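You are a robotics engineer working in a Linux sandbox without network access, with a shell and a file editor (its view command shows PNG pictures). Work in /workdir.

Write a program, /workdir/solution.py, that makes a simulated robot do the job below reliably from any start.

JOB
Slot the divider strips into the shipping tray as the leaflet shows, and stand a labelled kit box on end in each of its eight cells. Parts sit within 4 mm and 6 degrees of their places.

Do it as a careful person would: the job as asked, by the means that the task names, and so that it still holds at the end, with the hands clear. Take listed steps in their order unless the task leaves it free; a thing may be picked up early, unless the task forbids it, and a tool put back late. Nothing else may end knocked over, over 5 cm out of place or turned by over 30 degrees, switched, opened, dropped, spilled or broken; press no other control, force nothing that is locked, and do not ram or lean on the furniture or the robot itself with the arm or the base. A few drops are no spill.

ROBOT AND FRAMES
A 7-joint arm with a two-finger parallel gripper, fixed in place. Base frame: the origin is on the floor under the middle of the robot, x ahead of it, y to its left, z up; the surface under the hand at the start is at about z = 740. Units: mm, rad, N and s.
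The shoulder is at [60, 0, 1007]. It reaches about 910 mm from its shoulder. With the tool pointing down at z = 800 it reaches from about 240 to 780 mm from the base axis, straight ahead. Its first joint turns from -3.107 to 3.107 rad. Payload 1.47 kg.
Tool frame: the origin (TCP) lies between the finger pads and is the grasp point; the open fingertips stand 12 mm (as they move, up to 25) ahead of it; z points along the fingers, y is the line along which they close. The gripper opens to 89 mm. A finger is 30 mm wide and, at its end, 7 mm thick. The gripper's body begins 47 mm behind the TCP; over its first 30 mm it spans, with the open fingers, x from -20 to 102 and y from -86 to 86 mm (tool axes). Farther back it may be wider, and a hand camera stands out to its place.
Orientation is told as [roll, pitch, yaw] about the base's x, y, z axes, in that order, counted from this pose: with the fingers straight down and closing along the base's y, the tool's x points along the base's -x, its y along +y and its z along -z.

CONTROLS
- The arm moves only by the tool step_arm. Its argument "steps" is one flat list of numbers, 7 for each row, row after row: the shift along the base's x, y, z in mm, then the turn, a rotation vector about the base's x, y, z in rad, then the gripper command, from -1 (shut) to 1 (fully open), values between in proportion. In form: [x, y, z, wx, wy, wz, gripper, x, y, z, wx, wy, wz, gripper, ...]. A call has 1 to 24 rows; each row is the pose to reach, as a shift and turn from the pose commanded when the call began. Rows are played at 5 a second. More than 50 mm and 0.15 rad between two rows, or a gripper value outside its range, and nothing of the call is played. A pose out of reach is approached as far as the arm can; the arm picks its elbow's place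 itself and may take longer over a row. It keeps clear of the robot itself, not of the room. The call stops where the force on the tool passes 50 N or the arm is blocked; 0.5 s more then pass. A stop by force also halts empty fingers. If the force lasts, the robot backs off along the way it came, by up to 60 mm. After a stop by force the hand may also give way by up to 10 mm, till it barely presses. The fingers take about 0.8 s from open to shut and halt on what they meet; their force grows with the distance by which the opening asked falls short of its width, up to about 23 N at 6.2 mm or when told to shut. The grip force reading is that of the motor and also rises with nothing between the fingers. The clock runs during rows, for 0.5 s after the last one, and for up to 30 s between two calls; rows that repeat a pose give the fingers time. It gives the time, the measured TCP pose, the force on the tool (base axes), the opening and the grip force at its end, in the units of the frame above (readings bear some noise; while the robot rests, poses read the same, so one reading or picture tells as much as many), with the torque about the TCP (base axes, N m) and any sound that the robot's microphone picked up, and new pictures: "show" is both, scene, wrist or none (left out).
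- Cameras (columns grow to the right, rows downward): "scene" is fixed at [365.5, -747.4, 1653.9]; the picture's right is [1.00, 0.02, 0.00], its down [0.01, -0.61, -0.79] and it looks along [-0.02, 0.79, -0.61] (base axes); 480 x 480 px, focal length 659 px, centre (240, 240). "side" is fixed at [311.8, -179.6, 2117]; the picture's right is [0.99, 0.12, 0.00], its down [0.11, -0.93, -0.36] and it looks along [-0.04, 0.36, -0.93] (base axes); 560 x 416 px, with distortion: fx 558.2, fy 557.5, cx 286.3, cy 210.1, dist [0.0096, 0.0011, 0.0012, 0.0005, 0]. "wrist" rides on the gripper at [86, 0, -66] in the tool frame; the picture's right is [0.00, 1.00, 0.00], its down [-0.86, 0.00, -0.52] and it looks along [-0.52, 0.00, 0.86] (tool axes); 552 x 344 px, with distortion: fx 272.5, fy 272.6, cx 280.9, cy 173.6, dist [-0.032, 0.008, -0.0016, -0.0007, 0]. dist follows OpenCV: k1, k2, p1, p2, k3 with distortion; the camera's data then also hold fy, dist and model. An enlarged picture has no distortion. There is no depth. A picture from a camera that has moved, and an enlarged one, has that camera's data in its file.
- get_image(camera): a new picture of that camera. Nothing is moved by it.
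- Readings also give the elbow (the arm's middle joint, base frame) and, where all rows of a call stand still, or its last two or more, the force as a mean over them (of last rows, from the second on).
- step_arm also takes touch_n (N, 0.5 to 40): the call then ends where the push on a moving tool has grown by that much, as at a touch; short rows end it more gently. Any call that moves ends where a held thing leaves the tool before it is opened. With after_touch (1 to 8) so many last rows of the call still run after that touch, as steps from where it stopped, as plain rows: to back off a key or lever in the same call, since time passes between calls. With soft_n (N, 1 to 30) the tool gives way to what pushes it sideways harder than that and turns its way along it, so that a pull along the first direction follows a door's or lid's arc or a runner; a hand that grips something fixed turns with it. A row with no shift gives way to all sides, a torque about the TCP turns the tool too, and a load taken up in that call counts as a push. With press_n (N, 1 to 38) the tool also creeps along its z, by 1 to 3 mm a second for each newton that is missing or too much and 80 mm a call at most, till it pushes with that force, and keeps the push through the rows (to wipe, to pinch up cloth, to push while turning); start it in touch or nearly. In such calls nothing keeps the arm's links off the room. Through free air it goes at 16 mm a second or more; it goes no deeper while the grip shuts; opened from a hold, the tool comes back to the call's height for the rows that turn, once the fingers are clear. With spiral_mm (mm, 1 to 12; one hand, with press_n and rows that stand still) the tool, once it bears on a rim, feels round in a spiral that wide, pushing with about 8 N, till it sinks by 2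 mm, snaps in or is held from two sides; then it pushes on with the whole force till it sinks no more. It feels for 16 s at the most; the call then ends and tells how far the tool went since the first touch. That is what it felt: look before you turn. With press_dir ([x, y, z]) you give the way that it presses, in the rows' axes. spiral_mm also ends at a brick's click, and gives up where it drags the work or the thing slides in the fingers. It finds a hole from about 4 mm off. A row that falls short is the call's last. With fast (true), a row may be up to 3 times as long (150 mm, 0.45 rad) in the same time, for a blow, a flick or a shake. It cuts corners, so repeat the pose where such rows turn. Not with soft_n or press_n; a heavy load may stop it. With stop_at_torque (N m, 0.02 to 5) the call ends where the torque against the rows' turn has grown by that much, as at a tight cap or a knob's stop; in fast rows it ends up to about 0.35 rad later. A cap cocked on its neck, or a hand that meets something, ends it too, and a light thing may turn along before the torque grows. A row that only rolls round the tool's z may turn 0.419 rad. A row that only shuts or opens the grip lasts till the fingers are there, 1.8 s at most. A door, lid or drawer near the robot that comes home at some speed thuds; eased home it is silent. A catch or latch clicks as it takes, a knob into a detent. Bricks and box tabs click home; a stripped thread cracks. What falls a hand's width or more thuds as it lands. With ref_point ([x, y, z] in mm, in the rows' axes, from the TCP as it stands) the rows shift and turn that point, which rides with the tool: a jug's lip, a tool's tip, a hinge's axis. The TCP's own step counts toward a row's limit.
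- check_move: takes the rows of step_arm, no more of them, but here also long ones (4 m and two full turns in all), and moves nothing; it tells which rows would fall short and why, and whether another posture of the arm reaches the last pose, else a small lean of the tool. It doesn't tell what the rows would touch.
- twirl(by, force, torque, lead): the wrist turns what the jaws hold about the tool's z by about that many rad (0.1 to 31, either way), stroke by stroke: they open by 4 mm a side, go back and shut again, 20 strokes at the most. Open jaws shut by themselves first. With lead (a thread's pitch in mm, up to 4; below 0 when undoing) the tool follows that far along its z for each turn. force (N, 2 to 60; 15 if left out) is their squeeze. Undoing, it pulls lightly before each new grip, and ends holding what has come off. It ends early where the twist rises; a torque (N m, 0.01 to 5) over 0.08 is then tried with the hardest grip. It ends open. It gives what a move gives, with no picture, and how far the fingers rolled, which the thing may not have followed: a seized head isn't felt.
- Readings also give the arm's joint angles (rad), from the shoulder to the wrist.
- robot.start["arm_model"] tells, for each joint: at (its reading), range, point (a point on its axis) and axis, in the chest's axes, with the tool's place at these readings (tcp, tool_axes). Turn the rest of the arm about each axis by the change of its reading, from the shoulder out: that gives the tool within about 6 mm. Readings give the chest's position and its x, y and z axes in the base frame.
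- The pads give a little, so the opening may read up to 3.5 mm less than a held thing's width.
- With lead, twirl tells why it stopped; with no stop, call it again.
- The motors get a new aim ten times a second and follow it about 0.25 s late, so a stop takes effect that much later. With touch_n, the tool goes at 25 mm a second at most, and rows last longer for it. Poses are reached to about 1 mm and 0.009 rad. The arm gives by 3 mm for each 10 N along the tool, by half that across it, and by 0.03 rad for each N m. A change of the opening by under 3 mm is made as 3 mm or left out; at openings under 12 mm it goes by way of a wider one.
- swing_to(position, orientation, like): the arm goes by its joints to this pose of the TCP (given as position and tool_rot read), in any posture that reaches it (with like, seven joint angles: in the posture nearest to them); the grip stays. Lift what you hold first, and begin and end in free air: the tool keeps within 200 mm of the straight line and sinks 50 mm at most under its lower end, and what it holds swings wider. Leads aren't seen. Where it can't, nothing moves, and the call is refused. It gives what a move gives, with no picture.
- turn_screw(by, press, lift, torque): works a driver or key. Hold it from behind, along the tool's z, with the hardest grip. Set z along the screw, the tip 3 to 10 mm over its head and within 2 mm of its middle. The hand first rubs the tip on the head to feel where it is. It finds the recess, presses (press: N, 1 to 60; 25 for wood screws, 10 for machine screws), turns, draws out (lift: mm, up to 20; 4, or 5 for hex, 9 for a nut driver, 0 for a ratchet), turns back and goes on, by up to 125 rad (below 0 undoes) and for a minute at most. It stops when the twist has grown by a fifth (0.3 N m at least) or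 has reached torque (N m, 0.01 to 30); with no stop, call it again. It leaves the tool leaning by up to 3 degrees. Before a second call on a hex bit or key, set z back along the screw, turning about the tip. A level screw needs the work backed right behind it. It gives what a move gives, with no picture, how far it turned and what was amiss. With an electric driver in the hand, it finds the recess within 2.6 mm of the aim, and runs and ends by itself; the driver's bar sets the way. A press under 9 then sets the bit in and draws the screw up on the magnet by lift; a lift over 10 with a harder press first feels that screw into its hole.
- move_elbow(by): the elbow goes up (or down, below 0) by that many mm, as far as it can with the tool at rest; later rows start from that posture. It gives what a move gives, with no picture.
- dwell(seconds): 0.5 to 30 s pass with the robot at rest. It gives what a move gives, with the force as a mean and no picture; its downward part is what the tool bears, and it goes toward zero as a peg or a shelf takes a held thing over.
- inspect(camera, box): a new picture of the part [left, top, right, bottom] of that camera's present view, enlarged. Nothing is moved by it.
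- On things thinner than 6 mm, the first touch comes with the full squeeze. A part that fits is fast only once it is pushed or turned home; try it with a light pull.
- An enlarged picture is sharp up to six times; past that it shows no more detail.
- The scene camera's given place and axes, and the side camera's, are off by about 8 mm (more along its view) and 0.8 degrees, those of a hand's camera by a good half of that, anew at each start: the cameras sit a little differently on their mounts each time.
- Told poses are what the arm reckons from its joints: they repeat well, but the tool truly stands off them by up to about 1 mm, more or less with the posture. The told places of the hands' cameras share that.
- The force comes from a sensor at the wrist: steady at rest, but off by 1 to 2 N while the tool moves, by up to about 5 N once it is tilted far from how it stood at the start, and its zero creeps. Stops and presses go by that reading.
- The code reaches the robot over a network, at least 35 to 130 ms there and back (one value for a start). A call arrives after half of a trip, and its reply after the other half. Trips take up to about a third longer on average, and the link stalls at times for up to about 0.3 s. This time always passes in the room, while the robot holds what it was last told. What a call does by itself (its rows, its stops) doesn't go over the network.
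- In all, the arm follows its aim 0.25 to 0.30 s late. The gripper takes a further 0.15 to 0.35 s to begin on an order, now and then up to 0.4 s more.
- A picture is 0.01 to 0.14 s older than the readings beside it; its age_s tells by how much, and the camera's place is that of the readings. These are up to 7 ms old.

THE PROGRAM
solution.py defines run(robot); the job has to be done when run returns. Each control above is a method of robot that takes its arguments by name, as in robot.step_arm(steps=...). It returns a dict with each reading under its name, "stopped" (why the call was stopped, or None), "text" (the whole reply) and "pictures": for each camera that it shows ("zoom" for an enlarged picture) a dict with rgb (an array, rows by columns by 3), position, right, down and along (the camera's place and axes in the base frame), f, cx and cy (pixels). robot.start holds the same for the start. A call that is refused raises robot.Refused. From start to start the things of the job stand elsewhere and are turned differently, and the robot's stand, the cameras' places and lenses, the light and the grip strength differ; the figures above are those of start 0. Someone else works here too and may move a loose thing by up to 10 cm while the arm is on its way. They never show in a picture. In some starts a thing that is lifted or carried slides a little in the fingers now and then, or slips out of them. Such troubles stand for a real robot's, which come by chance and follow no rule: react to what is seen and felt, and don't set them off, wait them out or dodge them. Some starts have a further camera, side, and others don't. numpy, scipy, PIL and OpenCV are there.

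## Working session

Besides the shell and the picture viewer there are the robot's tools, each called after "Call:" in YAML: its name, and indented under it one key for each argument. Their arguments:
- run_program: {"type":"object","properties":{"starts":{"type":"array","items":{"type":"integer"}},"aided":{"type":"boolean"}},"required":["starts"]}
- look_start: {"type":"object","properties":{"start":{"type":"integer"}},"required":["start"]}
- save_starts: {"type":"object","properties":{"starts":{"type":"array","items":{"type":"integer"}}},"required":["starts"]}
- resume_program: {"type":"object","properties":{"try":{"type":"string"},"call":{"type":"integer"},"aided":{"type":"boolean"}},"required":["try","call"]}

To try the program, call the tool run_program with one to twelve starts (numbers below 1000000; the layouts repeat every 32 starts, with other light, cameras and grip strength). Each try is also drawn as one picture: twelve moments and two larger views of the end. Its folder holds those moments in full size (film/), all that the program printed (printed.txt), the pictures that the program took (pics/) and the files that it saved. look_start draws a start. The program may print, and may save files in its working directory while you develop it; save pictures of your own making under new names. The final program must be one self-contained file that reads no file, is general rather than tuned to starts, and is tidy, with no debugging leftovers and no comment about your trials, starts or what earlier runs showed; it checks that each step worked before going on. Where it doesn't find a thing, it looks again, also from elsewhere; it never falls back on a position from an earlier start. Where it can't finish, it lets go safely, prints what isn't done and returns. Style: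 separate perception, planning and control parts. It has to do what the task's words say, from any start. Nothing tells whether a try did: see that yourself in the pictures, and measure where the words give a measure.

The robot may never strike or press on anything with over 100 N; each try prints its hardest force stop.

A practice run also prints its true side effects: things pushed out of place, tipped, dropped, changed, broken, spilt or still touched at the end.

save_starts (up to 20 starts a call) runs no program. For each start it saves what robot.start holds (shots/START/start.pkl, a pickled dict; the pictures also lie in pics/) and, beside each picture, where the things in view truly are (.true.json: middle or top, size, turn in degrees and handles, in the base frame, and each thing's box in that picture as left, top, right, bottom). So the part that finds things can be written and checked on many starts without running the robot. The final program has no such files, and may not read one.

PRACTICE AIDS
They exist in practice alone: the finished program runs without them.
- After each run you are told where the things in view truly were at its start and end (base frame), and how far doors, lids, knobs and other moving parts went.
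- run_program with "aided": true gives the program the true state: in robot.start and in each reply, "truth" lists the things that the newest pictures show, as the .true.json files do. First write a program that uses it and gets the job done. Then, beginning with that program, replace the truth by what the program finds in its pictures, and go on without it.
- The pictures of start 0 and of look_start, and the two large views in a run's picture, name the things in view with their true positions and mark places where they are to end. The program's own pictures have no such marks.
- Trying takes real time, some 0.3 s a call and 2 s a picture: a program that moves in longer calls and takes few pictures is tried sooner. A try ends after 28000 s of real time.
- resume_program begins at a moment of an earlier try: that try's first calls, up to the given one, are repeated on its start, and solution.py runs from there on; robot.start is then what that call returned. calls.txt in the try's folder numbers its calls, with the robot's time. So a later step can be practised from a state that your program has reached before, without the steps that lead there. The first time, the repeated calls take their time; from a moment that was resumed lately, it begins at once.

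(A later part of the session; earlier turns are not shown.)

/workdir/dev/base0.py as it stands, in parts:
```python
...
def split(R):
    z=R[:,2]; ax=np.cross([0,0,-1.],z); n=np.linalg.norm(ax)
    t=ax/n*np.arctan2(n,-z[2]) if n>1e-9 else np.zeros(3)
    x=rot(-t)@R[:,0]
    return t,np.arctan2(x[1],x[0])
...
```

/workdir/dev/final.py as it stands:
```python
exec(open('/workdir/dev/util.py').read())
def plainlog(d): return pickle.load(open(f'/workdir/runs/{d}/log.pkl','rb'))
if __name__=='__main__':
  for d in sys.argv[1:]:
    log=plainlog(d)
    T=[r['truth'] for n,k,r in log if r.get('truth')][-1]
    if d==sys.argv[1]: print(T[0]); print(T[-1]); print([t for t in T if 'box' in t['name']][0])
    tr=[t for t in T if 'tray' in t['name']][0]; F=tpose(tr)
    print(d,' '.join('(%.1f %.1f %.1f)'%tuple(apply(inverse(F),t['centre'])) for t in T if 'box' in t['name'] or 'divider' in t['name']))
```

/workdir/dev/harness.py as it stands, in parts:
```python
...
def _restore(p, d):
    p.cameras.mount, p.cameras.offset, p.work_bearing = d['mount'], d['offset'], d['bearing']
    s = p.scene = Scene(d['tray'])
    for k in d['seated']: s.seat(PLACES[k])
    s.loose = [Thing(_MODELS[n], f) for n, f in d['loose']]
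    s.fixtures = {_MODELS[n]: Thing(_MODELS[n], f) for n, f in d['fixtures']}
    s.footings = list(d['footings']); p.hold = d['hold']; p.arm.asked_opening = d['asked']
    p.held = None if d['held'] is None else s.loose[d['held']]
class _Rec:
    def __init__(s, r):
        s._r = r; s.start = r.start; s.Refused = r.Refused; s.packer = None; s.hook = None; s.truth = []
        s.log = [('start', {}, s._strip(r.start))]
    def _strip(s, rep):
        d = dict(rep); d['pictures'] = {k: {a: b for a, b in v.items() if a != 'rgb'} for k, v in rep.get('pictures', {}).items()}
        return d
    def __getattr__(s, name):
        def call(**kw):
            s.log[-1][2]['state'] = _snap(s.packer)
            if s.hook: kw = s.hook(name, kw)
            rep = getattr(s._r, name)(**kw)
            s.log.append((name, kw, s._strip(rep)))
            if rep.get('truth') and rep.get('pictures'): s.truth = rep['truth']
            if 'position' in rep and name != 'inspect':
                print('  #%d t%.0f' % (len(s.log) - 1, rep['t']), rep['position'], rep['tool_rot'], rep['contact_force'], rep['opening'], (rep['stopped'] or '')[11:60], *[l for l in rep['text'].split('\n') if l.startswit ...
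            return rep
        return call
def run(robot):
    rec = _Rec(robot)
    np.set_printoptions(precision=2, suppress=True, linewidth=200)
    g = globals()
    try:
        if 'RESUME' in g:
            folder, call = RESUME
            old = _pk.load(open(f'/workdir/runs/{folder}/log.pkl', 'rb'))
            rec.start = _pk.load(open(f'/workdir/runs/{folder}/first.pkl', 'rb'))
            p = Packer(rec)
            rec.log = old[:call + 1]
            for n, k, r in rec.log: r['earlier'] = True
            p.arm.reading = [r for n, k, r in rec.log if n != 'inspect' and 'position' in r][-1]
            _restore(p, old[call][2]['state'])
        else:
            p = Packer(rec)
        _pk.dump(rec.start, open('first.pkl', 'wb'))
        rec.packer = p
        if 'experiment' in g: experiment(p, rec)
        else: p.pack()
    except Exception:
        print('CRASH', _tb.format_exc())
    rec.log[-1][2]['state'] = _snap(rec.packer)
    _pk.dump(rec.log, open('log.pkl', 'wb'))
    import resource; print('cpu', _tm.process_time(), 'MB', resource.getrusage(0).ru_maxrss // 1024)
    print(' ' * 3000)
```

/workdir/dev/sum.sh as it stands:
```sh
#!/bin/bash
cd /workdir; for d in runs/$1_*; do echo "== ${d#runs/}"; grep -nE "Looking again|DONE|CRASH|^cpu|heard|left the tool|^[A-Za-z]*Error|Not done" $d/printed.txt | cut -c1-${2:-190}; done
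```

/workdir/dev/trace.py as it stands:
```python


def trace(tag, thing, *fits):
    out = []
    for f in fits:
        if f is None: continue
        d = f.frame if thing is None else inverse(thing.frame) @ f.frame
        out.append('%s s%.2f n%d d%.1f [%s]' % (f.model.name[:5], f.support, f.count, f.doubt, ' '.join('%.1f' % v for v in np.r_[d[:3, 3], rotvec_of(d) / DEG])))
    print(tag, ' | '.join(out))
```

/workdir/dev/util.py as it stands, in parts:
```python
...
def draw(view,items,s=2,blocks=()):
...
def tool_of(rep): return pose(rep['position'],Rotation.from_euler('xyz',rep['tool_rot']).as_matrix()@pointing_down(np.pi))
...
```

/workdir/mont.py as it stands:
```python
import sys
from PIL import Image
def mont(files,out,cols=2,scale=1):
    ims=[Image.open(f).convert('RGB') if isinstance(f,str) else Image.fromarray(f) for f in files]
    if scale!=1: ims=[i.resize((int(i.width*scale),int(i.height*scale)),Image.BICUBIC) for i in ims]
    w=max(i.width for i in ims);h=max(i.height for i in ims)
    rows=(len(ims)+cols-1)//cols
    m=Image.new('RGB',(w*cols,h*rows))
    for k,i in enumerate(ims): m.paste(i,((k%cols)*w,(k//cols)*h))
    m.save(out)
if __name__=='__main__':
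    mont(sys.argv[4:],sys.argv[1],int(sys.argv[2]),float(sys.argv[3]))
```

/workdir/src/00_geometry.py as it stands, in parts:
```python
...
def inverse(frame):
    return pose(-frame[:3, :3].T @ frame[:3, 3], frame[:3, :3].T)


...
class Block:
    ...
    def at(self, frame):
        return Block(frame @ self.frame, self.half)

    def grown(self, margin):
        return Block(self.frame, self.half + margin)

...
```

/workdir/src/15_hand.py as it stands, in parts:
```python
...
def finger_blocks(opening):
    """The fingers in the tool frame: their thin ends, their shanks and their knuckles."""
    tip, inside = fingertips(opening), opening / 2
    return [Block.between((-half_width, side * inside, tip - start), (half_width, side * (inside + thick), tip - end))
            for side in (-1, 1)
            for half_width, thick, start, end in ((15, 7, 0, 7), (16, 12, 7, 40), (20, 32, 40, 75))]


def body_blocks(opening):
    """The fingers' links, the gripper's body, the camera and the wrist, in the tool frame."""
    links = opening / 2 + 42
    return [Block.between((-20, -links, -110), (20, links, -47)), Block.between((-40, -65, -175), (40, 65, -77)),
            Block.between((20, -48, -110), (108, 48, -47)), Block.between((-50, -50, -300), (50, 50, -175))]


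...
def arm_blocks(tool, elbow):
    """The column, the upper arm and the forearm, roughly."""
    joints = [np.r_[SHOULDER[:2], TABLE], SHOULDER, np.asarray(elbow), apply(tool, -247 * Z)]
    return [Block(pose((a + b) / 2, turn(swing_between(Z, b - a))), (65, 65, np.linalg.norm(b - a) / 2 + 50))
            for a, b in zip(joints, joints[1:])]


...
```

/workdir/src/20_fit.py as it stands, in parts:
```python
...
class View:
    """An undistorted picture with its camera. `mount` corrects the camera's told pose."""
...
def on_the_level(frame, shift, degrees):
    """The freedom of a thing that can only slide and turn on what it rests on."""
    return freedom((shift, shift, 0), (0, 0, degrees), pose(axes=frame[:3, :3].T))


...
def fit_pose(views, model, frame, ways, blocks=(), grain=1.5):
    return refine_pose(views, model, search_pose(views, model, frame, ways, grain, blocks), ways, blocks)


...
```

Call:
run_program:
  starts: [32,33,34,35,36,37,38,39,40,41,42,43]
  aided: true

```text
start 32: the program ran to its end; ended at 725 s after 399 calls; force stops 0; side effects: none; picture: runs/021_start32/film.png
truly, at the start (base frame, mm): shipping tray middle [355.0, 355.0, 775.0], turned -45.0 degrees; white divider strip middle [497.0, 24.0, 789.0], turned -26.0 degrees; beige divider strip middle [523.0, 78.0, 789.0], turned -26.0 degrees; beige divider strip middle [549.0, 132.0, 789.0], turned -26.0 degrees; beige divider strip middle [575.0, 186.0, 789.0], turned -26.0 degrees; labelled kit box middle [132.0, 364.0, 815.0], turned -38.0 degrees; labelled kit box middle [184.0, 471.0, 815.0], turned -47.0 degrees; labelled kit box middle [233.0, 534.0, 815.0], turned -44.0 degrees; labelled kit box middle [325.0, 629.0, 815.0], turned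 -72.0 degrees; labelled kit box middle [13.0, 532.0, 815.0], turned -51.0 degrees; labelled kit box middle [53.0, 587.0, 815.0], turned -47.0 degrees; labelled kit box middle [125.0, 631.0, 815.0], turned -59.0 degrees; labelled kit box middle [210.0, 713.0, 815.0], turned -64.0 degrees
truly, at the end (base frame, mm): shipping tray middle [355.0, 355.0, 775.0], turned -45.0 degrees; white divider strip middle [356.0, 355.0, 791.0], turned 45.0 degrees; beige divider strip middle [391.0, 391.0, 791.0], turned 135.0 degrees; beige divider strip middle [355.0, 355.0, 791.0], turned 135.0 degrees; beige divider strip middle [320.0, 320.0, 791.0], turned 135.0 degrees; labelled kit box middle [372.0, 446.0, 820.0], turned -45.0 degrees; labelled kit box middle [336.0, 413.0, 820.0], turned -45.0 degrees; labelled kit box middle [265.0, 339.0, 820.0], turned -44.0 degrees; labelled kit box middle [375.0, 299.0, 820.0], turned -44.0 degrees; labelled kit box middle [300.0, 375.0, 820.0], turned -46.0 degrees; labelled kit box middle [446.0, 371.0, 820.0], turned -45.0 degrees; labelled kit box middle [410.0, 334.0, 820.0], turned -45.0 degrees; labelled kit box middle [341.0, 264.0, 820.0], turned -45.0 degrees; strip holder middle [536.0, 105.0, 751.0], turned -26.0 degrees; leaflet middle [637.0, 411.0, 873.0], turned -44.0 degrees

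start 33: the program ran to its end; ended at 650 s after 399 calls; force stops 0; side effects: none; picture: runs/021_start33/film.png
truly, at the start (base frame, mm): shipping tray middle [438.0, 432.0, 775.0], turned -43.0 degrees; white divider strip middle [562.0, 180.0, 789.0], turned -53.0 degrees; beige divider strip middle [610.0, 216.0, 789.0], turned -53.0 degrees; beige divider strip middle [658.0, 252.0, 789.0], turned -53.0 degrees; beige divider strip middle [706.0, 288.0, 789.0], turned -53.0 degrees; labelled kit box middle [190.0, 453.0, 815.0], turned -32.0 degrees; labelled kit box middle [237.0, 540.0, 815.0], turned -37.0 degrees; labelled kit box middle [290.0, 606.0, 815.0], turned -35.0 degrees; labelled kit box middle [390.0, 672.0, 815.0], turned -47.0 degrees; labelled kit box middle [74.0, 579.0, 815.0], turned 43.0 degrees; labelled kit box middle [119.0, 665.0, 815.0], turned -47.0 degrees; labelled kit box middle [188.0, 685.0, 815.0], turned -50.0 degrees; labelled kit box middle [246.0, 739.0, 815.0], turned -66.0 degrees
truly, at the end (base frame, mm): shipping tray middle [437.0, 432.0, 775.0], turned -44.0 degrees; white divider strip middle [438.0, 433.0, 791.0], turned 47.0 degrees; beige divider strip middle [472.0, 468.0, 791.0], turned 137.0 degrees; beige divider strip middle [438.0, 432.0, 791.0], turned 137.0 degrees; beige divider strip middle [404.0, 395.0, 791.0], turned -44.0 degrees; labelled kit box middle [450.0, 525.0, 820.0], turned -44.0 degrees; labelled kit box middle [416.0, 488.0, 820.0], turned -42.0 degrees; labelled kit box middle [346.0, 414.0, 820.0], turned -44.0 degrees; labelled kit box middle [425.0, 343.0, 820.0], turned -44.0 degrees; labelled kit box middle [381.0, 452.0, 820.0], turned -44.0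 degrees; labelled kit box middle [527.0, 451.0, 820.0], turned -43.0 degrees; labelled kit box middle [493.0, 414.0, 820.0], turned -42.0 degrees; labelled kit box middle [459.0, 378.0, 820.0], turned -42.0 degrees; strip holder middle [634.0, 234.0, 751.0], turned -53.0 degrees; leaflet middle [685.0, 515.0, 873.0], turned -45.0 degrees

start 34: the program ran to its end; ended at 751 s after 442 calls; force stops 0; side effects: none; picture: runs/021_start34/film.png
truly, at the start (base frame, mm): shipping tray middle [390.0, 395.0, 775.0], turned -43.0 degrees; white divider strip middle [525.0, 53.0, 789.0], turned -34.0 degrees; beige divider strip middle [558.0, 103.0, 789.0], turned -34.0 degrees; beige divider strip middle [591.0, 153.0, 789.0], turned -34.0 degrees; beige divider strip middle [624.0, 203.0, 789.0], turned -34.0 degrees; labelled kit box middle [151.0, 404.0, 815.0], turned -62.0 degrees; labelled kit box middle [190.0, 477.0, 815.0], turned -55.0 degrees; labelled kit box middle [244.0, 540.0, 815.0], turned -23.0 degrees; labelled kit box middle [328.0, 627.0, 815.0], turned -17.0 degrees; labelled kit box middle [42.0, 538.0, 815.0], turned -26.0 degrees; labelled kit box middle [101.0, 611.0, 815.0], turned -54.0 degrees; labelled kit box middle [160.0, 654.0, 815.0], turned -46.0 degrees; labelled kit box middle [267.0, 763.0, 815.0], turned -23.0 degrees; strip holder middle [574.0, 128.0, 751.0], turned -34.0 degrees
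truly, at the end (base frame, mm): shipping tray middle [391.0, 396.0, 775.0], turned -43.0 degrees; white divider strip middle [391.0, 397.0, 791.0], turned 47.0 degrees; beige divider strip middle [425.0, 432.0, 791.0], turned 137.0 degrees; beige divider strip middle [390.0, 396.0, 791.0], turned 137.0 degrees; beige divider strip middle [356.0, 360.0, 791.0], turned 137.0 degrees; labelled kit box middle [404.0, 487.0, 820.0], turned -43.0 degrees; labelled kit box middle [369.0, 451.0, 820.0], turned -43.0 degrees; labelled kit box middle [300.0, 378.0, 820.0], turned -41.0 degrees; labelled kit box middle [413.0, 341.0, 820.0], turned -45.0 degrees; labelled kit box middle [335.0, 414.0, 820.0], turned -44.0 degrees; labelled kit box middle [482.0, 415.0, 820.0], turned -43.0 degrees; labelled kit box middle [447.0, 377.0, 820.0], turned -44.0 degrees; labelled kit box middle [378.0, 306.0, 820.0], turned -44.0 degrees; strip holder middle [574.0, 127.0, 751.0], turned -34.0 degrees; leaflet middle [642.0, 477.0, 873.0], turned -44.0 degrees

start 35: the program ran to its end; ended at 732 s after 436 calls; force stops 0; side effects: none; picture: runs/021_start35/film.png
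truly, at the start (base frame, mm): shipping tray middle [482.0, 255.0, 775.0], turned -29.0 degrees; white divider strip middle [624.0, 14.0, 789.0], turned -51.0 degrees; beige divider strip middle [671.0, 52.0, 789.0], turned -51.0 degrees; beige divider strip middle [718.0, 89.0, 789.0], turned -51.0 degrees; beige divider strip middle [764.0, 127.0, 789.0], turned -51.0 degrees; labelled kit box middle [255.0, 332.0, 815.0], turned -35.0 degrees; labelled kit box middle [295.0, 399.0, 815.0], turned -45.0 degrees; labelled kit box middle [360.0, 440.0, 815.0], turned -47.0 degrees; labelled kit box middle [444.0, 516.0, 815.0], turned -34.0 degrees; labelled kit box middle [126.0, 463.0, 815.0], turned -32.0 degrees; labelled kit box middle [229.0, 502.0, 815.0], turned -45.0 degrees; labelled kit box middle [284.0, 553.0, 815.0], turned -43.0 degrees; labelled kit box middle [398.0, 677.0, 815.0], turned -62.0 degrees
truly, at the end (base frame, mm): shipping tray middle [483.0, 255.0, 775.0], turned -29.0 degrees; white divider strip middle [483.0, 256.0, 791.0], turned 61.0 degrees; beige divider strip middle [507.0, 299.0, 791.0], turned -29.0 degrees; beige divider strip middle [483.0, 255.0, 791.0], turned -29.0 degrees; beige divider strip middle [459.0, 211.0, 791.0], turned 151.0 degrees; labelled kit box middle [472.0, 348.0, 820.0], turned -28.0 degrees; labelled kit box middle [450.0, 302.0, 820.0], turned -29.0 degrees; labelled kit box middle [566.0, 295.0, 820.0], turned -29.0 degrees; labelled kit box middle [518.0, 208.0, 820.0], turned -30.0 degrees; labelled kit box middle [423.0, 258.0, 820.0], turned -29.0 degrees; labelled kit box middle [398.0, 216.0, 820.0], turned -29.0 degrees; labelled kit box middle [541.0, 251.0, 820.0], turned -29.0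 degrees; labelled kit box middle [494.0, 163.0, 820.0], turned -30.0 degrees; strip holder middle [694.0, 71.0, 751.0], turned -51.0 degrees; leaflet middle [774.0, 331.0, 873.0], turned -44.0 degrees

start 36: the program ran to its end; ended at 580 s after 331 calls; force stops 0; side effects: none; picture: runs/021_start36/film.png
truly, at the start (base frame, mm): shipping tray middle [470.0, 316.0, 775.0], turned -42.0 degrees; white divider strip middle [591.0, 72.0, 789.0], turned -56.0 degrees; beige divider strip middle [640.0, 106.0, 789.0], turned -56.0 degrees; beige divider strip middle [690.0, 139.0, 789.0], turned -56.0 degrees; beige divider strip middle [739.0, 173.0, 789.0], turned -56.0 degrees; labelled kit box middle [267.0, 412.0, 815.0], turned -43.0 degrees; labelled kit box middle [330.0, 449.0, 815.0], turned -32.0 degrees; labelled kit box middle [378.0, 503.0, 815.0], turned -42.0 degrees; labelled kit box middle [460.0, 586.0, 815.0], turned -55.0 degrees; labelled kit box middle [144.0, 526.0, 815.0], turned -27.0 degrees; labelled kit box middle [204.0, 575.0, 815.0], turned -51.0 degrees; labelled kit box middle [280.0, 644.0, 815.0], turned -46.0 degrees; labelled kit box middle [354.0, 683.0, 815.0], turned 141.0 degrees; strip holder middle [665.0, 123.0, 751.0], turned -56.0 degrees
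truly, at the end (base frame, mm): shipping tray middle [470.0, 316.0, 775.0], turned -42.0 degrees; white divider strip middle [470.0, 316.0, 791.0], turned 48.0 degrees; beige divider strip middle [504.0, 353.0, 791.0], turned -42.0 degrees; beige divider strip middle [470.0, 316.0, 791.0], turned -42.0 degrees; beige divider strip middle [437.0, 279.0, 791.0], turned 138.0 degrees; labelled kit box middle [447.0, 370.0, 820.0], turned -42.0 degrees; labelled kit box middle [482.0, 408.0, 820.0], turned -42.0 degrees; labelled kit box middle [561.0, 336.0, 820.0], turned -42.0 degrees; labelled kit box middle [460.0, 586.0, 815.0], turned -55.0 degrees; labelled kit box middle [415.0, 332.0, 820.0], turned -42.0 degrees; labelled kit box middle [380.0, 295.0, 820.0], turned -43.0 degrees; labelled kit box middle [314.0, 704.0, 782.0], turned 43.0 degrees; labelled kit box middle [422.0, 758.0, 761.0], turned 138.0 degrees; leaflet middle [727.0, 457.0, 873.0], turned -43.0 degrees

start 37: the program ran to its end; ended at 877 s after 535 calls; force stops 0; side effects: none; picture: runs/021_start37/film.png
truly, at the start (base frame, mm): shipping tray middle [475.0, 311.0, 775.0], turned -52.0 degrees; white divider strip middle [647.0, 4.0, 789.0], turned -23.0 degrees; beige divider strip middle [671.0, 59.0, 789.0], turned -23.0 degrees; beige divider strip middle [695.0, 114.0, 789.0], turned -23.0 degrees; beige divider strip middle [718.0, 169.0, 789.0], turned -23.0 degrees; labelled kit box middle [225.0, 351.0, 815.0], turned -33.0 degrees; labelled kit box middle [293.0, 419.0, 815.0], turned -32.0 degrees; labelled kit box middle [344.0, 481.0, 815.0], turned -50.0 degrees; labelled kit box middle [398.0, 530.0, 815.0], turned -30.0 degrees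; labelled kit box middle [144.0, 455.0, 815.0], turned -54.0 degrees; labelled kit box middle [207.0, 502.0, 815.0], turned -38.0 degrees; labelled kit box middle [217.0, 622.0, 815.0], turned -44.0 degrees; labelled kit box middle [395.0, 669.0, 815.0], turned -67.0 degrees
truly, at the end (base frame, mm): shipping tray middle [476.0, 314.0, 775.0], turned -52.0 degrees; white divider strip middle [477.0, 314.0, 791.0], turned 37.0 degrees; beige divider strip middle [516.0, 344.0, 791.0], turned -52.0 degrees; beige divider strip middle [476.0, 314.0, 791.0], turned -52.0 degrees; beige divider strip middle [437.0, 283.0, 791.0], turned -53.0 degrees; labelled kit box middle [504.0, 402.0, 820.0], turned -52.0 degrees; labelled kit box middle [425.0, 341.0, 820.0], turned -52.0 degrees; labelled kit box middle [568.0, 319.0, 820.0], turned -52.0 degrees; labelled kit box middle [530.0, 288.0, 820.0], turned -52.0 degrees; labelled kit box middle [465.0, 372.0, 820.0], turned -52.0 degrees; labelled kit box middle [384.0, 311.0, 820.0], turned -50.0 degrees; labelled kit box middle [489.0, 256.0, 820.0], turned -52.0 degrees; labelled kit box middle [448.0, 226.0, 820.0], turned -52.0 degrees

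start 38: the program ran to its end; ended at 700 s after 420 calls; force stops 0; side effects: none; picture: runs/021_start38/film.png
truly, at the start (base frame, mm): shipping tray middle [536.0, 257.0, 775.0], turned -47.0 degrees; white divider strip middle [607.0, -2.0, 789.0], turned -67.0 degrees; beige divider strip middle [662.0, 22.0, 789.0], turned -67.0 degrees; beige divider strip middle [717.0, 45.0, 789.0], turned -67.0 degrees; beige divider strip middle [772.0, 69.0, 789.0], turned -67.0 degrees; labelled kit box middle [299.0, 322.0, 815.0], turned -40.0 degrees; labelled kit box middle [362.0, 365.0, 815.0], turned -41.0 degrees; labelled kit box middle [409.0, 429.0, 815.0], turned -43.0 degrees; labelled kit box middle [558.0, 485.0, 815.0], turned -59.0 degrees; labelled kit box middle [167.0, 399.0, 815.0], turned -51.0 degrees; labelled kit box middle [232.0, 457.0, 815.0], turned -32.0 degrees; labelled kit box middle [292.0, 531.0, 815.0], turned -60.0 degrees; labelled kit box middle [394.0, 620.0, 815.0], turned 18.0 degrees
truly, at the end (base frame, mm): shipping tray middle [536.0, 257.0, 775.0], turned -47.0 degrees; white divider strip middle [537.0, 257.0, 791.0], turned 43.0 degrees; beige divider strip middle [573.0, 291.0, 791.0], turned -47.0 degrees; beige divider strip middle [536.0, 257.0, 791.0], turned -47.0 degrees; beige divider strip middle [500.0, 223.0, 791.0], turned 133.0 degrees; labelled kit box middle [554.0, 347.0, 820.0], turned -47.0 degrees; labelled kit box middle [482.0, 279.0, 820.0], turned -47.0 degrees; labelled kit box middle [628.0, 270.0, 820.0], turned -47.0 degrees; labelled kit box middle [553.0, 201.0, 820.0], turned -47.0 degrees; labelled kit box middle [518.0, 312.0, 820.0], turned -47.0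 degrees; labelled kit box middle [443.0, 245.0, 820.0], turned -47.0 degrees; labelled kit box middle [592.0, 237.0, 820.0], turned -47.0 degrees; labelled kit box middle [517.0, 167.0, 820.0], turned -47.0 degrees; strip holder middle [689.0, 33.0, 751.0], turned -67.0 degrees; leaflet middle [801.0, 328.0, 873.0], turned -46.0 degrees

start 39: the program ran to its end; ended at 659 s after 401 calls; force stops 0; side effects: none; picture: runs/021_start39/film.png
truly, at the start (base frame, mm): shipping tray middle [450.0, 303.0, 775.0], turned -46.0 degrees; white divider strip middle [593.0, 3.0, 789.0], turned -51.0 degrees; beige divider strip middle [640.0, 41.0, 789.0], turned -51.0 degrees; beige divider strip middle [686.0, 79.0, 789.0], turned -51.0 degrees; beige divider strip middle [733.0, 116.0, 789.0], turned -51.0 degrees; labelled kit box middle [211.0, 355.0, 815.0], turned -45.0 degrees; labelled kit box middle [264.0, 432.0, 815.0], turned -44.0 degrees; labelled kit box middle [337.0, 460.0, 815.0], turned -36.0 degrees; labelled kit box middle [423.0, 574.0, 815.0], turned -31.0 degrees; labelled kit box middle [115.0, 465.0, 815.0], turned -26.0 degrees; labelled kit box middle [188.0, 527.0, 815.0], turned -45.0 degrees; labelled kit box middle [253.0, 596.0, 815.0], turned -52.0 degrees; labelled kit box middle [346.0, 683.0, 815.0], turned 45.0 degrees; strip holder middle [663.0, 60.0, 751.0], turned -51.0 degrees; leaflet middle [711.0, 399.0, 873.0], turned -45.0 degrees
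truly, at the end (base frame, mm): shipping tray middle [450.0, 303.0, 775.0], turned -47.0 degrees; white divider strip middle [450.0, 304.0, 791.0], turned 43.0 degrees; beige divider strip middle [487.0, 337.0, 791.0], turned -47.0 degrees; beige divider strip middle [451.0, 304.0, 791.0], turned -47.0 degrees; beige divider strip middle [414.0, 270.0, 791.0], turned -47.0 degrees; labelled kit box middle [469.0, 395.0, 820.0], turned -47.0 degrees; labelled kit box middle [395.0, 327.0, 820.0], turned -47.0 degrees; labelled kit box middle [359.0, 292.0, 820.0], turned -45.0 degrees; labelled kit box middle [467.0, 249.0, 820.0], turned -46.0 degrees; labelled kit box middle [432.0, 359.0, 820.0], turned -47.0 degrees; labelled kit box middle [542.0, 317.0, 820.0], turned -47.0 degrees; labelled kit box middle [505.0, 282.0, 820.0], turned -45.0 degrees; labelled kit box middle [435.0, 214.0, 820.0], turned -47.0 degrees; strip holder middle [663.0, 60.0, 751.0], turned -51.0 degrees; leaflet middle [711.0, 399.0, 873.0], turned -45.0 degrees

start 40: the program ran to its end; ended at 734 s after 419 calls; force stops 0; side effects: none; picture: runs/021_start40/film.png
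truly, at the start (base frame, mm): shipping tray middle [537.0, 337.0, 775.0], turned -44.0 degrees; white divider strip middle [597.0, 57.0, 789.0], turned -55.0 degrees; beige divider strip middle [646.0, 91.0, 789.0], turned -55.0 degrees; beige divider strip middle [695.0, 125.0, 789.0], turned -55.0 degrees; beige divider strip middle [745.0, 159.0, 789.0], turned -55.0 degrees; labelled kit box middle [279.0, 360.0, 815.0], turned -49.0 degrees; labelled kit box middle [346.0, 411.0, 815.0], turned -32.0 degrees; labelled kit box middle [406.0, 478.0, 815.0], turned -34.0 degrees; labelled kit box middle [475.0, 563.0, 815.0], turned -19.0 degrees; labelled kit box middle [192.0, 487.0, 815.0], turned -58.0 degrees; labelled kit box middle [234.0, 558.0, 815.0], turned -47.0 degrees; labelled kit box middle [297.0, 594.0, 815.0], turned -51.0 degrees; labelled kit box middle [442.0, 708.0, 815.0], turned -76.0 degrees
truly, at the end (base frame, mm): shipping tray middle [536.0, 336.0, 775.0], turned -44.0 degrees; white divider strip middle [537.0, 336.0, 791.0], turned 46.0 degrees; beige divider strip middle [571.0, 372.0, 791.0], turned -45.0 degrees; beige divider strip middle [536.0, 336.0, 791.0], turned -44.0 degrees; beige divider strip middle [502.0, 300.0, 791.0], turned 135.0 degrees; labelled kit box middle [551.0, 428.0, 820.0], turned -45.0 degrees; labelled kit box middle [482.0, 357.0, 820.0], turned -44.0 degrees; labelled kit box middle [627.0, 352.0, 820.0], turned -44.0 degrees; labelled kit box middle [558.0, 281.0, 820.0], turned -46.0 degrees; labelled kit box middle [516.0, 393.0, 820.0], turned -45.0 degrees; labelled kit box middle [445.0, 320.0, 820.0], turned -45.0 degrees; labelled kit box middle [592.0, 316.0, 820.0], turned -44.0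 degrees; labelled kit box middle [522.0, 245.0, 820.0], turned -43.0 degrees; strip holder middle [670.0, 108.0, 751.0], turned -55.0 degrees; leaflet middle [817.0, 377.0, 873.0], turned -44.0 degrees

start 41: the program ran to its end; ended at 383 s after 219 calls; force stops 0; side effects: none; picture: runs/021_start41/film.png
truly, at the start (base frame, mm): shipping tray middle [495.0, 270.0, 775.0], turned -47.0 degrees; white divider strip middle [647.0, -30.0, 789.0], turned -15.0 degrees; beige divider strip middle [663.0, 28.0, 789.0], turned -15.0 degrees; beige divider strip middle [678.0, 85.0, 789.0], turned -15.0 degrees; beige divider strip middle [694.0, 143.0, 789.0], turned -15.0 degrees; labelled kit box middle [233.0, 321.0, 815.0], turned -38.0 degrees; labelled kit box middle [333.0, 390.0, 815.0], turned -42.0 degrees; labelled kit box middle [378.0, 457.0, 815.0], turned -49.0 degrees; labelled kit box middle [476.0, 538.0, 815.0], turned -55.0 degrees; labelled kit box middle [153.0, 443.0, 815.0], turned -20.0 degrees; labelled kit box middle [213.0, 502.0, 815.0], turned -51.0 degrees; labelled kit box middle [322.0, 569.0, 815.0], turned -28.0 degrees; labelled kit box middle [378.0, 677.0, 815.0], turned 160.0 degrees; leaflet middle [739.0, 381.0, 873.0], turned -47.0 degrees; strip holder middle [670.0, 57.0, 751.0], turned -15.0 degrees
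truly, at the end (base frame, mm): shipping tray middle [495.0, 271.0, 775.0], turned -48.0 degrees; white divider strip middle [496.0, 271.0, 791.0], turned 42.0 degrees; beige divider strip middle [533.0, 305.0, 791.0], turned -48.0 degrees; beige divider strip middle [496.0, 271.0, 791.0], turned -48.0 degrees; beige divider strip middle [459.0, 238.0, 791.0], turned -48.0 degrees; labelled kit box middle [516.0, 362.0, 820.0], turned -48.0 degrees; labelled kit box middle [338.0, 387.0, 815.0], turned -42.0 degrees; labelled kit box middle [378.0, 457.0, 815.0], turned -49.0 degrees; labelled kit box middle [476.0, 538.0, 815.0], turned -55.0 degrees; labelled kit box middle [93.0, 456.0, 789.0], turned 150.0 degrees; labelled kit box middle [217.0, 506.0, 815.0], turned -43.0 degrees; labelled kit box middle [322.0, 569.0, 815.0], turned -28.0 degrees; labelled kit box middle [378.0, 677.0, 815.0], turned 160.0 degrees; leaflet middle [739.0, 381.0, 873.0], turned -47.0 degrees

start 42: the program ran to its end; ended at 697 s after 424 calls; force stops 0; side effects: none; picture: runs/021_start42/film.png
truly, at the start (base frame, mm): shipping tray middle [518.0, 324.0, 775.0], turned -51.0 degrees; white divider strip middle [602.0, 75.0, 789.0], turned -73.0 degrees; beige divider strip middle [660.0, 92.0, 789.0], turned -73.0 degrees; beige divider strip middle [717.0, 110.0, 789.0], turned -73.0 degrees; beige divider strip middle [775.0, 127.0, 789.0], turned -73.0 degrees; labelled kit box middle [260.0, 376.0, 815.0], turned -41.0 degrees; labelled kit box middle [312.0, 455.0, 815.0], turned -56.0 degrees; labelled kit box middle [365.0, 537.0, 815.0], turned -37.0 degrees; labelled kit box middle [477.0, 627.0, 815.0], turned -42.0 degrees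; labelled kit box middle [167.0, 480.0, 815.0], turned -28.0 degrees; labelled kit box middle [239.0, 553.0, 815.0], turned -35.0 degrees; labelled kit box middle [271.0, 621.0, 815.0], turned -45.0 degrees; labelled kit box middle [305.0, 678.0, 815.0], turned -45.0 degrees; strip holder middle [689.0, 101.0, 751.0], turned -73.0 degrees
truly, at the end (base frame, mm): shipping tray middle [516.0, 323.0, 775.0], turned -51.0 degrees; white divider strip middle [516.0, 323.0, 791.0], turned 38.0 degrees; beige divider strip middle [556.0, 354.0, 791.0], turned -51.0 degrees; beige divider strip middle [516.0, 323.0, 791.0], turned -51.0 degrees; beige divider strip middle [477.0, 292.0, 791.0], turned 129.0 degrees; labelled kit box middle [543.0, 412.0, 820.0], turned -51.0 degrees; labelled kit box middle [463.0, 347.0, 820.0], turned -52.0 degrees; labelled kit box middle [609.0, 328.0, 820.0], turned -52.0 degrees; labelled kit box middle [491.0, 233.0, 820.0], turned -52.0 degrees; labelled kit box middle [502.0, 381.0, 820.0], turned -53.0 degrees; labelled kit box middle [424.0, 318.0, 820.0], turned -52.0 degrees; labelled kit box middle [569.0, 296.0, 820.0], turned -52.0 degrees; labelled kit box middle [531.0, 266.0, 820.0], turned -51.0 degrees; strip holder middle [690.0, 101.0, 751.0], turned -74.0 degrees; leaflet middle [729.0, 447.0, 873.0], turned -46.0 degrees

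start 43: the program ran to its end; ended at 674 s after 384 calls; force stops 0; side effects: none; picture: runs/021_start43/film.png
truly, at the start (base frame, mm): shipping tray middle [426.0, 284.0, 775.0], turned -45.0 degrees; white divider strip middle [513.0, 27.0, 789.0], turned -54.0 degrees; beige divider strip middle [561.0, 63.0, 789.0], turned -54.0 degrees; beige divider strip middle [610.0, 98.0, 789.0], turned -54.0 degrees; beige divider strip middle [658.0, 133.0, 789.0], turned -54.0 degrees; labelled kit box middle [202.0, 329.0, 815.0], turned -26.0 degrees; labelled kit box middle [245.0, 389.0, 815.0], turned -45.0 degrees; labelled kit box middle [301.0, 418.0, 815.0], turned -45.0 degrees; labelled kit box middle [422.0, 531.0, 815.0], turned -35.0 degrees; labelled kit box middle [83.0, 413.0, 815.0], turned -35.0 degrees; labelled kit box middle [113.0, 514.0, 815.0], turned -18.0 degrees; labelled kit box middle [211.0, 586.0, 815.0], turned -25.0 degrees; labelled kit box middle [368.0, 653.0, 815.0], turned -39.0 degrees; strip holder middle [586.0, 80.0, 751.0], turned -54.0 degrees; leaflet middle [668.0, 364.0, 873.0], turned -46.0 degrees
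truly, at the end (base frame, mm): shipping tray middle [426.0, 285.0, 775.0], turned -45.0 degrees; white divider strip middle [426.0, 285.0, 791.0], turned 45.0 degrees; beige divider strip middle [461.0, 320.0, 791.0], turned -45.0 degrees; beige divider strip middle [425.0, 285.0, 791.0], turned -45.0 degrees; beige divider strip middle [390.0, 250.0, 791.0], turned -45.0 degrees; labelled kit box middle [442.0, 375.0, 820.0], turned -45.0 degrees; labelled kit box middle [245.0, 389.0, 815.0], turned -45.0 degrees; labelled kit box middle [301.0, 418.0, 815.0], turned -45.0 degrees; labelled kit box middle [518.0, 301.0, 820.0], turned -45.0 degrees; labelled kit box middle [406.0, 341.0, 820.0], turned -45.0 degrees; labelled kit box middle [370.0, 304.0, 820.0], turned -45.0 degrees; labelled kit box middle [333.0, 269.0, 820.0], turned -45.0 degrees; labelled kit box middle [482.0, 266.0, 820.0], turned -45.0 degrees
```

```bash
cd /workdir && dev/sum.sh 021; python3 dev/slides.py 021 | cut -c1-400
```

```text
== 021_start32
457:DONE
458:cpu 138.49004253 MB 441
== 021_start33
439:DONE
440:cpu 75.306679915 MB 314
== 021_start34
84:  #63 t130 [585.8, 84.3, 927.4] [0.0, 0.007, 2.555] [-0.4, -0.1, 0.2] 0.0 row 6: the held thing left the tool; the commande
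85:Looking again: the arm stopped in row 6: the held thing left the tool; the commanded pose is now the measured one.
498:DONE
499:cpu 97.645762967 MB 402
== 021_start35
372:  #333 t560 [443.4, 515.7, 974.8] [0.009, -0.004, 2.541] [0.0, -0.3, -0.6] 12.8 row 5: the held thing left the tool; the commande
373:Looking again: the arm stopped in row 5: the held thing left the tool; the commanded pose is now the measured one.
477:DONE
478:cpu 86.852902526 MB 314
== 021_start36
340:  #303 t523 [374.0, 559.2, 1073.3] [-0.091, -0.036, 2.358] [0.0, 0.0, -0.4] 9.4 row 6: the held thing left the tool; the commande heard: thud
341:Looking again: the arm stopped in row 6: the held thing left the tool; the commanded pose is now the measured one.
365:CRASH Traceback (most recent call last):
374:SystemError: fallen part
376:cpu 82.57854715 MB 315
== 021_start37
488:Looking again: the kit box doesn't sit in its place.
530:Looking again: no kit box is there to be taken.
572:Looking again: no kit box is there to be taken.
573:NOT DONE from place 11
574:cpu 127.854305284 MB 471
== 021_start38
459:DONE
460:cpu 79.144072599 MB 313
== 021_start39
442:DONE
443:cpu 75.896583252 MB 314
== 021_start40
474:DONE
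475:cpu 135.358548326 MB 427
== 021_start41
218:  #191 t326 [290.5, 425.5, 1058.3] [0.005, 0.0, -0.548] [-0.8, 0.3, 0.1] 28.8 row 7: the held thing left the tool; the commande heard: thud
219:Looking again: the arm stopped in row 7: the held thing left the tool; the commanded pose is now the measured one.
247:CRASH Traceback (most recent call last):
256:SystemError: fallen part
258:cpu 66.580395265 MB 314
== 021_start42
461:DONE
462:cpu 74.894236724 MB 314
== 021_start43
383:Looking again: no kit box is there to be taken.
399:Looking again: no kit box is there to be taken.
417:Looking again: no kit box is there to be taken.
418:NOT DONE from place 10
419:cpu 102.265320753 MB 374
021_start32 picks 13 
021_start33 picks 13 p13l #380 dt2 dz10 [ 0 -6  2]
021_start34 picks 14 p2 #63 OUT z927 dt4; p3b #94 dt12 dz113 [0 1 4]; p7l #220 dt8 dz177 [-1 -1  5]; p13l #399 dt2 dz8 [-1 -8  3]
021_start35 picks 15 p4b #118 dt10 dz112 [ 0 -1  3]; p12 #333 OUT z975 dt4
021_start36 picks 10 p10 #303 OUT z1073 dt7
021_start37 picks 16 p4b #138 dt2 dz24 [ 6  1 24]
021_start38 picks 16 
021_start39 picks 15 
021_start40 picks 13 p12l #381 dt2 dz12 [ 0 -3  0]
021_start41 picks 6 p6 #191 OUT z1058 dt7
021_start42 picks 14 p1w #38 dt9 dz88 [-1  3  1]; p4b #123 dt10 dz112 [ 3 -3 -1]; p5l #156 dt8 dz119 [ 0 -2 -1]; p13l #381 dt2 dz11 [-1 -5  2]
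021_start43 picks 11 p3b #99 dt8 dz112 [1 0 4]; p11l #327 dt9 dz175 [-1  0  4]
```

```bash
cd /workdir && sed -n 455,530p runs/021_start37/printed.txt | cut -c1-170; python3 mont.py viz/a.png 2 1 $(ls runs/021_start36/pics/*.png | sort -t/ -k4 -n | tail -2) $(ls runs/021_start41/pics/*.png | sort -t/ -k4 -n | tail -2)
```

```text
  #416 t679 [452.8, 221.4, 1073.5] [0.002, -0.276, 2.227] [-0.1, 0.2, -1.1] 42.1 
  #417 t681 [452.7, 222.4, 1057.9] [0.0, -0.276, 2.236] [0.0, 0.5, -1.5] 42.1 
hold kit b s0.74 n280 d0.5 [1.8 0.3 -0.2 0.2 -0.7 -0.1] | kit b s0.73 n277 d0.5 [1.9 0.3 -0.2 0.2 -0.8 -0.1]
confirm tray s0.84 n227 d0.2 [-0.3 0.3 0.0 0.0 0.0 -0.0]
  #420 t683 [452.8, 221.6, 1057.6] [0.005, -0.286, 2.234] [0.2, 0.5, -1.4] 42.1 
  #421 t684 [452.9, 221.6, 1058.2] [0.005, -0.286, 2.234] [0.1, 0.6, -1.3] 42.1 
  #422 t688 [452.1, 222.7, 981.1] [0.007, -0.288, 2.225] [0.2, 0.5, -0.9] 42.1 
hold kit b s0.77 n278 d0.4 [-1.3 -0.4 -0.0 -0.2 0.4 0.1] | kit b s0.77 n277 d0.4 [-1.3 -0.4 -0.0 -0.2 0.4 0.1]
confirm tray s0.81 n223 d0.2 [-0.1 -0.0 0.0 0.0 0.0 0.0]
  #425 t690 [452.3, 221.6, 981.2] [0.007, -0.286, 2.225] [0.0, 0.4, -1.6] 42.1 
  #426 t692 [452.2, 221.8, 980.9] [0.002, -0.276, 2.236] [-0.3, 0.5, -1.3] 42.1 
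  #427 t694 [453.1, 222.1, 981.1] [0.002, -0.276, 2.236] [0.0, 0.4, -1.1] 42.1 
  #428 t695 [452.4, 221.2, 981.0] [-0.001, -0.282, 2.227] [0.0, 0.0, -1.7] 42.1 
  #429 t697 [452.5, 221.3, 981.1] [0.007, -0.286, 2.225] [-0.2, 0.4, -0.9] 42.1 
  #430 t698 [452.4, 222.1, 981.3] [0.002, -0.274, 2.236] [0.0, 0.5, -1.1] 42.1 
  #431 t702 [452.7, 221.9, 915.3] [0.002, -0.283, 2.227] [0.0, 0.1, -1.4] 42.1 
left 29.2 
  #432 t703 [452.8, 221.7, 915.6] [0.009, -0.286, 2.225] [0.0, 0.2, 0.4] 47.2 
  #433 t705 [453.2, 222.2, 951.1] [0.009, -0.286, 2.225] [-0.1, 0.4, 0.3] 47.5 
  #434 t707 [452.9, 222.4, 999.6] [0.005, -0.284, 2.225] [-0.2, 0.5, 0.0] 88.3 
  #436 t709 [397.2, 178.6, 1009.6] [0.007, -0.286, 2.225] [0.1, 0.3, 0.1] 88.3 
confirm tray s0.28 n100 d0.8 [0.2 -2.0 0.0 0.0 0.0 0.8]
at place kit b s0.77 n368 d0.6 [-2.0 -2.5 -0.3 -0.1 -0.2 0.0]
  #438 t711 [397.3, 178.7, 1009.6] [0.007, -0.286, 2.225] [0.1, 0.4, 0.0] 0.0 
  #439 t713 [431.4, 246.5, 930.8] [0.007, -0.286, 2.225] [-0.4, 0.0, 0.1] 0.0 
  #440 t715 [431.9, 246.5, 922.1] [0.007, -0.285, 2.225] [-0.4, -0.2, 1.4] 0.0 row 7: the force on the tool changed by as much a
  #441 t716 [432.1, 246.7, 922.0] [0.004, -0.285, 2.227] [-0.6, -0.4, 5.5] 0.0 
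  #442 t718 [433.9, 244.7, 922.4] [0.003, -0.286, 2.229] [-1.7, 1.9, 5.0] 0.0 
  #443 t720 [434.2, 243.2, 939.5] [0.007, -0.286, 2.226] [0.1, 0.2, 0.0] 0.0 
  #444 t721 [433.6, 243.7, 1000.9] [0.008, -0.288, 2.224] [0.2, 0.2, -0.1] 88.8 
  #446 t723 [378.1, 201.1, 1010.4] [0.008, -0.288, 2.224] [-0.1, 0.4, 0.0] 88.8 
confirm tray s0.31 n92 d0.9 [0.9 -1.0 0.0 0.0 0.0 -0.6]
at place kit b s0.71 n205 d1.8 [-0.7 -2.4 0.1 -0.2 -0.2 0.0]
Looking again: the kit box doesn't sit in its place.
  #448 t726 [378.4, 200.6, 1110.7] [0.008, -0.288, 2.224] [-0.3, 0.4, 0.1] 88.8 
  #449 t730 [420.6, 269.4, 1110.3] [-0.002, 0.002, -0.928] [-0.1, 0.2, 0.2] 88.8 
  #450 t734 [567.8, -234.9, 1058.7] [0.005, 0.297, -1.977] [0.3, 0.7, 0.2] 88.8 
  #452 t736 [618.7, -46.6, 1059.0] [-0.007, 0.3, -1.627] [0.0, 0.1, 0.1] 88.8 
  #454 t739 [600.1, 146.4, 1058.8] [0.004, 0.304, -1.28] [0.0, 0.3, 0.2] 88.8 
  #456 t741 [517.2, 322.6, 1058.3] [0.004, 0.299, -0.925] [-0.2, 0.1, 0.4] 88.8 
  #458 t744 [380.0, 460.3, 1059.1] [-0.008, 0.298, -0.583] [-0.5, 0.4, 0.3] 88.8 
  #460 t746 [203.7, 540.8, 1058.2] [0.0, 0.298, -0.229] [0.1, 0.3, 0.1] 88.8 
  #462 t749 [8.9, 558.6, 1059.3] [0.007, 0.304, 0.122] [0.2, 0.4, 0.3] 88.8 
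find tray tray s0.44 n320 d0.3 [0.7 47.2 0.2 0.0 0.0 -0.1]
find tray tray s0.30 n219 d0.3 [0.7 43.2 0.2 0.0 0.0 -0.2]
find tray tray s0.31 n218 d0.3 [0.5 -27.6 0.2 0.0 0.0 0.0]
find tray tray s0.31 n209 d0.3 [0.5 -29.1 0.2 0.0 0.0 -0.1]
find tray tray s0.31 n209 d0.3 [0.5 -29.1 0.2 0.0 0.0 -0.1]
find tray tray s0.22 n164 d0.5 [-6.4 -25.5 0.2 -0.0 -0.0 -90.2]
  #464 t754 [113.6, 673.8, 1057.4] [0.115, 0.299, -0.026] [-0.1, 0.5, 0.4] 88.8 
  #466 t756 [304.5, 630.8, 1057.8] [0.117, 0.298, -0.307] [-0.1, 0.7, 0.3] 88.8 
  #468 t759 [474.8, 534.2, 1057.6] [0.124, 0.295, -0.599] [0.1, 0.3, 0.1] 88.8 
  #470 t762 [611.0, 392.6, 1057.0] [0.119, 0.298, -0.901] [-0.3, 0.1, 0.5] 88.8 
  #472 t764 [700.5, 217.6, 1057.9] [0.117, 0.3, -1.178] [0.2, 0.5, 0.1] 88.8 
  #474 t767 [735.8, 25.6, 1057.4] [0.119, 0.3, -1.473] [0.2, 0.6, 0.1] 88.8 
  #476 t769 [714.7, -169.6, 1057.4] [0.117, 0.291, -1.77] [-0.3, 0.8, 0.5] 88.8 
find tray tray s0.42 n577 d0.2 [0.4 -1.4 0.2 0.0 0.0 -0.1]
find tray tray s0.42 n577 d0.2 [0.4 -1.4 0.2 0.0 0.0 -0.1]
find tray tray s0.36 n483 d0.2 [0.3 -19.3 0.2 0.0 0.0 -0.1]
find tray tray s0.36 n483 d0.2 [0.3 -19.3 0.2 0.0 0.0 -0.1]
find tray tray s0.26 n421 d0.3 [-6.5 -5.6 0.2 -0.0 -0.0 -90.1]
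find tray tray s0.26 n419 d0.3 [-6.5 -5.6 0.2 -0.0 -0.0 -90.1]
  #478 t781 [351.0, -291.9, 1058.4] [-0.002, 0.305, -2.848] [-0.2, 0.3, 0.1] 88.8 
  #480 t783 [443.4, -152.8, 1059.1] [0.004, 0.295, -2.443] [-0.2, 0.1, 0.0] 88.8 
  #482 t786 [471.6, 11.9, 1059.0] [0.004, 0.302, -2.031] [0.4, 0.1, -0.1] 88.8 
  #484 t788 [434.0, 174.8, 1058.9] [-0.003, 0.3, -1.628] [0.0, 0.0, 0.2] 88.8 
  #486 t790 [333.1, 308.4, 1058.5] [-0.002, 0.297, -1.215] [0.2, 0.3, 0.4] 88.8 
  #488 t792 [189.3, 391.0, 1058.7] [-0.003, 0.302, -0.815] [0.1, 0.1, 0.1] 88.8 
  #490 t795 [23.1, 409.7, 1059.0] [0.007, 0.302, -0.394] [0.2, 0.3, 0.2] 88.8 
find tray tray s0.54 n1170 d0.1 [0.4 -0.0 0.2 0.0 0.0 0.0]
find tray tray s0.54 n1170 d0.1 [0.4 -0.0 0.2 0.0 0.0 0.0]
find tray tray s0.54 n1170 d0.1 [0.4 -0.0 0.2 0.0 0.0 0.0]
find tray tray s0.54 n1170 d0.1 [0.4 -0.0 0.2 0.0 0.0 0.0]
find tray tray s0.33 n749 d0.2 [-6.3 7.0 0.2 0.0 0.0 90.0]
find tray tray s0.34 n821 d0.2 [-6.4 7.0 0.2 -0.0 -0.0 -90.0]
Looking again: no kit box is there to be taken.
```

View /workdir/viz/a.png

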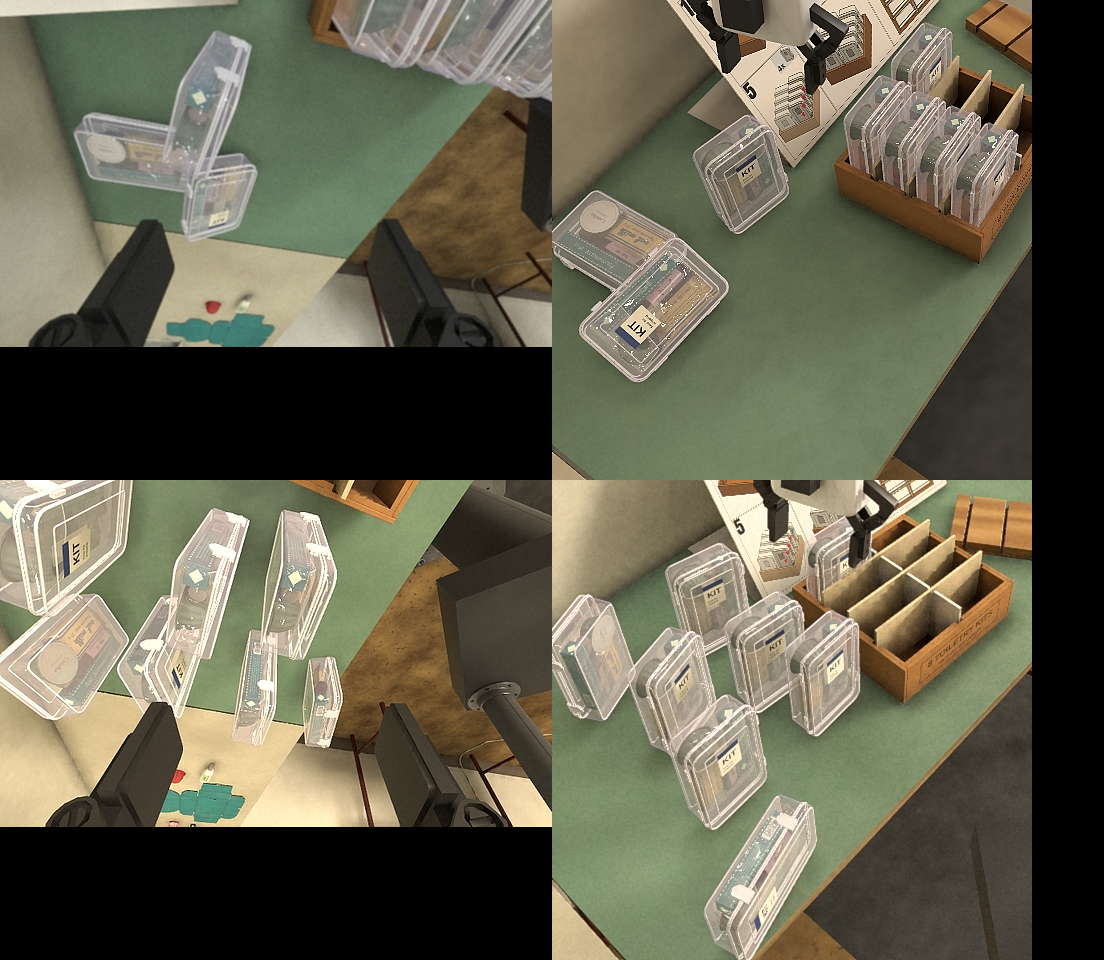

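```bash
cd /workdir && cat > dev/off.py <<'EOF'
exec(open('/workdir/dev/util.py').read())
import types, time
_h=open('/workdir/dev/harness.py').read(); exec(_h[:_h.index('class _Rec')])
class Run:
    def __init__(s,d):
        s.d=d='/workdir/runs/'+d; s.log=pickle.load(open(d+'/log.pkl','rb'))
        files=sorted(glob.glob(d+'/pics/*zoom.png'),key=lambda f:int(os.path.basename(f).split('_')[0]))
        s.shots=[k for k,(n,kw,r) in enumerate(s.log) if n=='inspect' and not r.get('earlier')]
        s.files=dict(zip(s.shots[::-1],files[::-1]))
    def state(s,k):
        return next(r['state'] for n,kw,r in s.log[k:] if r.get('state'))
    def packer(s,k):
        p=types.SimpleNamespace(cameras=types.SimpleNamespace(),arm=types.SimpleNamespace()); _restore(p,s.state(k)); return p
    def reading(s,k): return [r for n,kw,r in s.log[:k+1] if n!='inspect' and 'position' in r][-1]
    def view(s,k):
        st=s.state(len(s.log)-1); n,kw,r=s.log[k]; last=s.reading(k); tool=tool_of(last)
        pic=dict(r['pictures']['zoom'],rgb=np.array(Image.open(s.files[k]).convert('RGB')))
        if kw['camera']=='wrist': v=View(pic,st['mount'],[b.grown(.5).at(tool) for b in finger_blocks(last['opening']+2)])
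        else:
            v=View(pic,np.eye(4),[b.at(tool) for b in finger_blocks(last['opening'])+body_blocks(last['opening'])]+arm_blocks(tool,last['elbow']))
            v.mount=inverse(v.told)@st['offset']@v.told
        v.call,v.truth,v.cam=k,r.get('truth',[]),kw['camera']; return v
    def views(s,a,b=10**6): return [s.view(k) for k in s.shots if a<=k<=b]
def show(ims,cols=2,out='/workdir/viz/a.png',scale=1):
    h=max(i.shape[0] for i in ims); w=max(i.shape[1] for i in ims); rows=-(-len(ims)//cols)
    M=np.zeros((rows*h,cols*w,3),np.uint8)
    for k,i in enumerate(ims): M[k//cols*h:k//cols*h+i.shape[0],k%cols*w:k%cols*w+i.shape[1]]=i
    Image.fromarray(cv2.resize(M,None,fx=scale,fy=scale,interpolation=cv2.INTER_AREA)).save(out)
EOF
cat > /tmp/t.py <<'EOF'
exec(open('/workdir/dev/off.py').read())
R=Run('021_start37'); S=R.packer(440).scene
V=[R.view(k) for k in (435,437,457,485)]
f=fit_pose(V,S.tray.model,S.tray.frame,on_the_level(S.tray.frame,4,1)); trace('',S.tray,f)
show([draw(v,[(S.tray.model,f)]) for v in V],scale=.7)
EOF
python3 /tmp/t.py; pip list 2>/dev/null | head -40
```

```text
 tray s0.40 n304 d0.3 [0.5 -0.8 0.0 0.0 0.0 -0.1]
```

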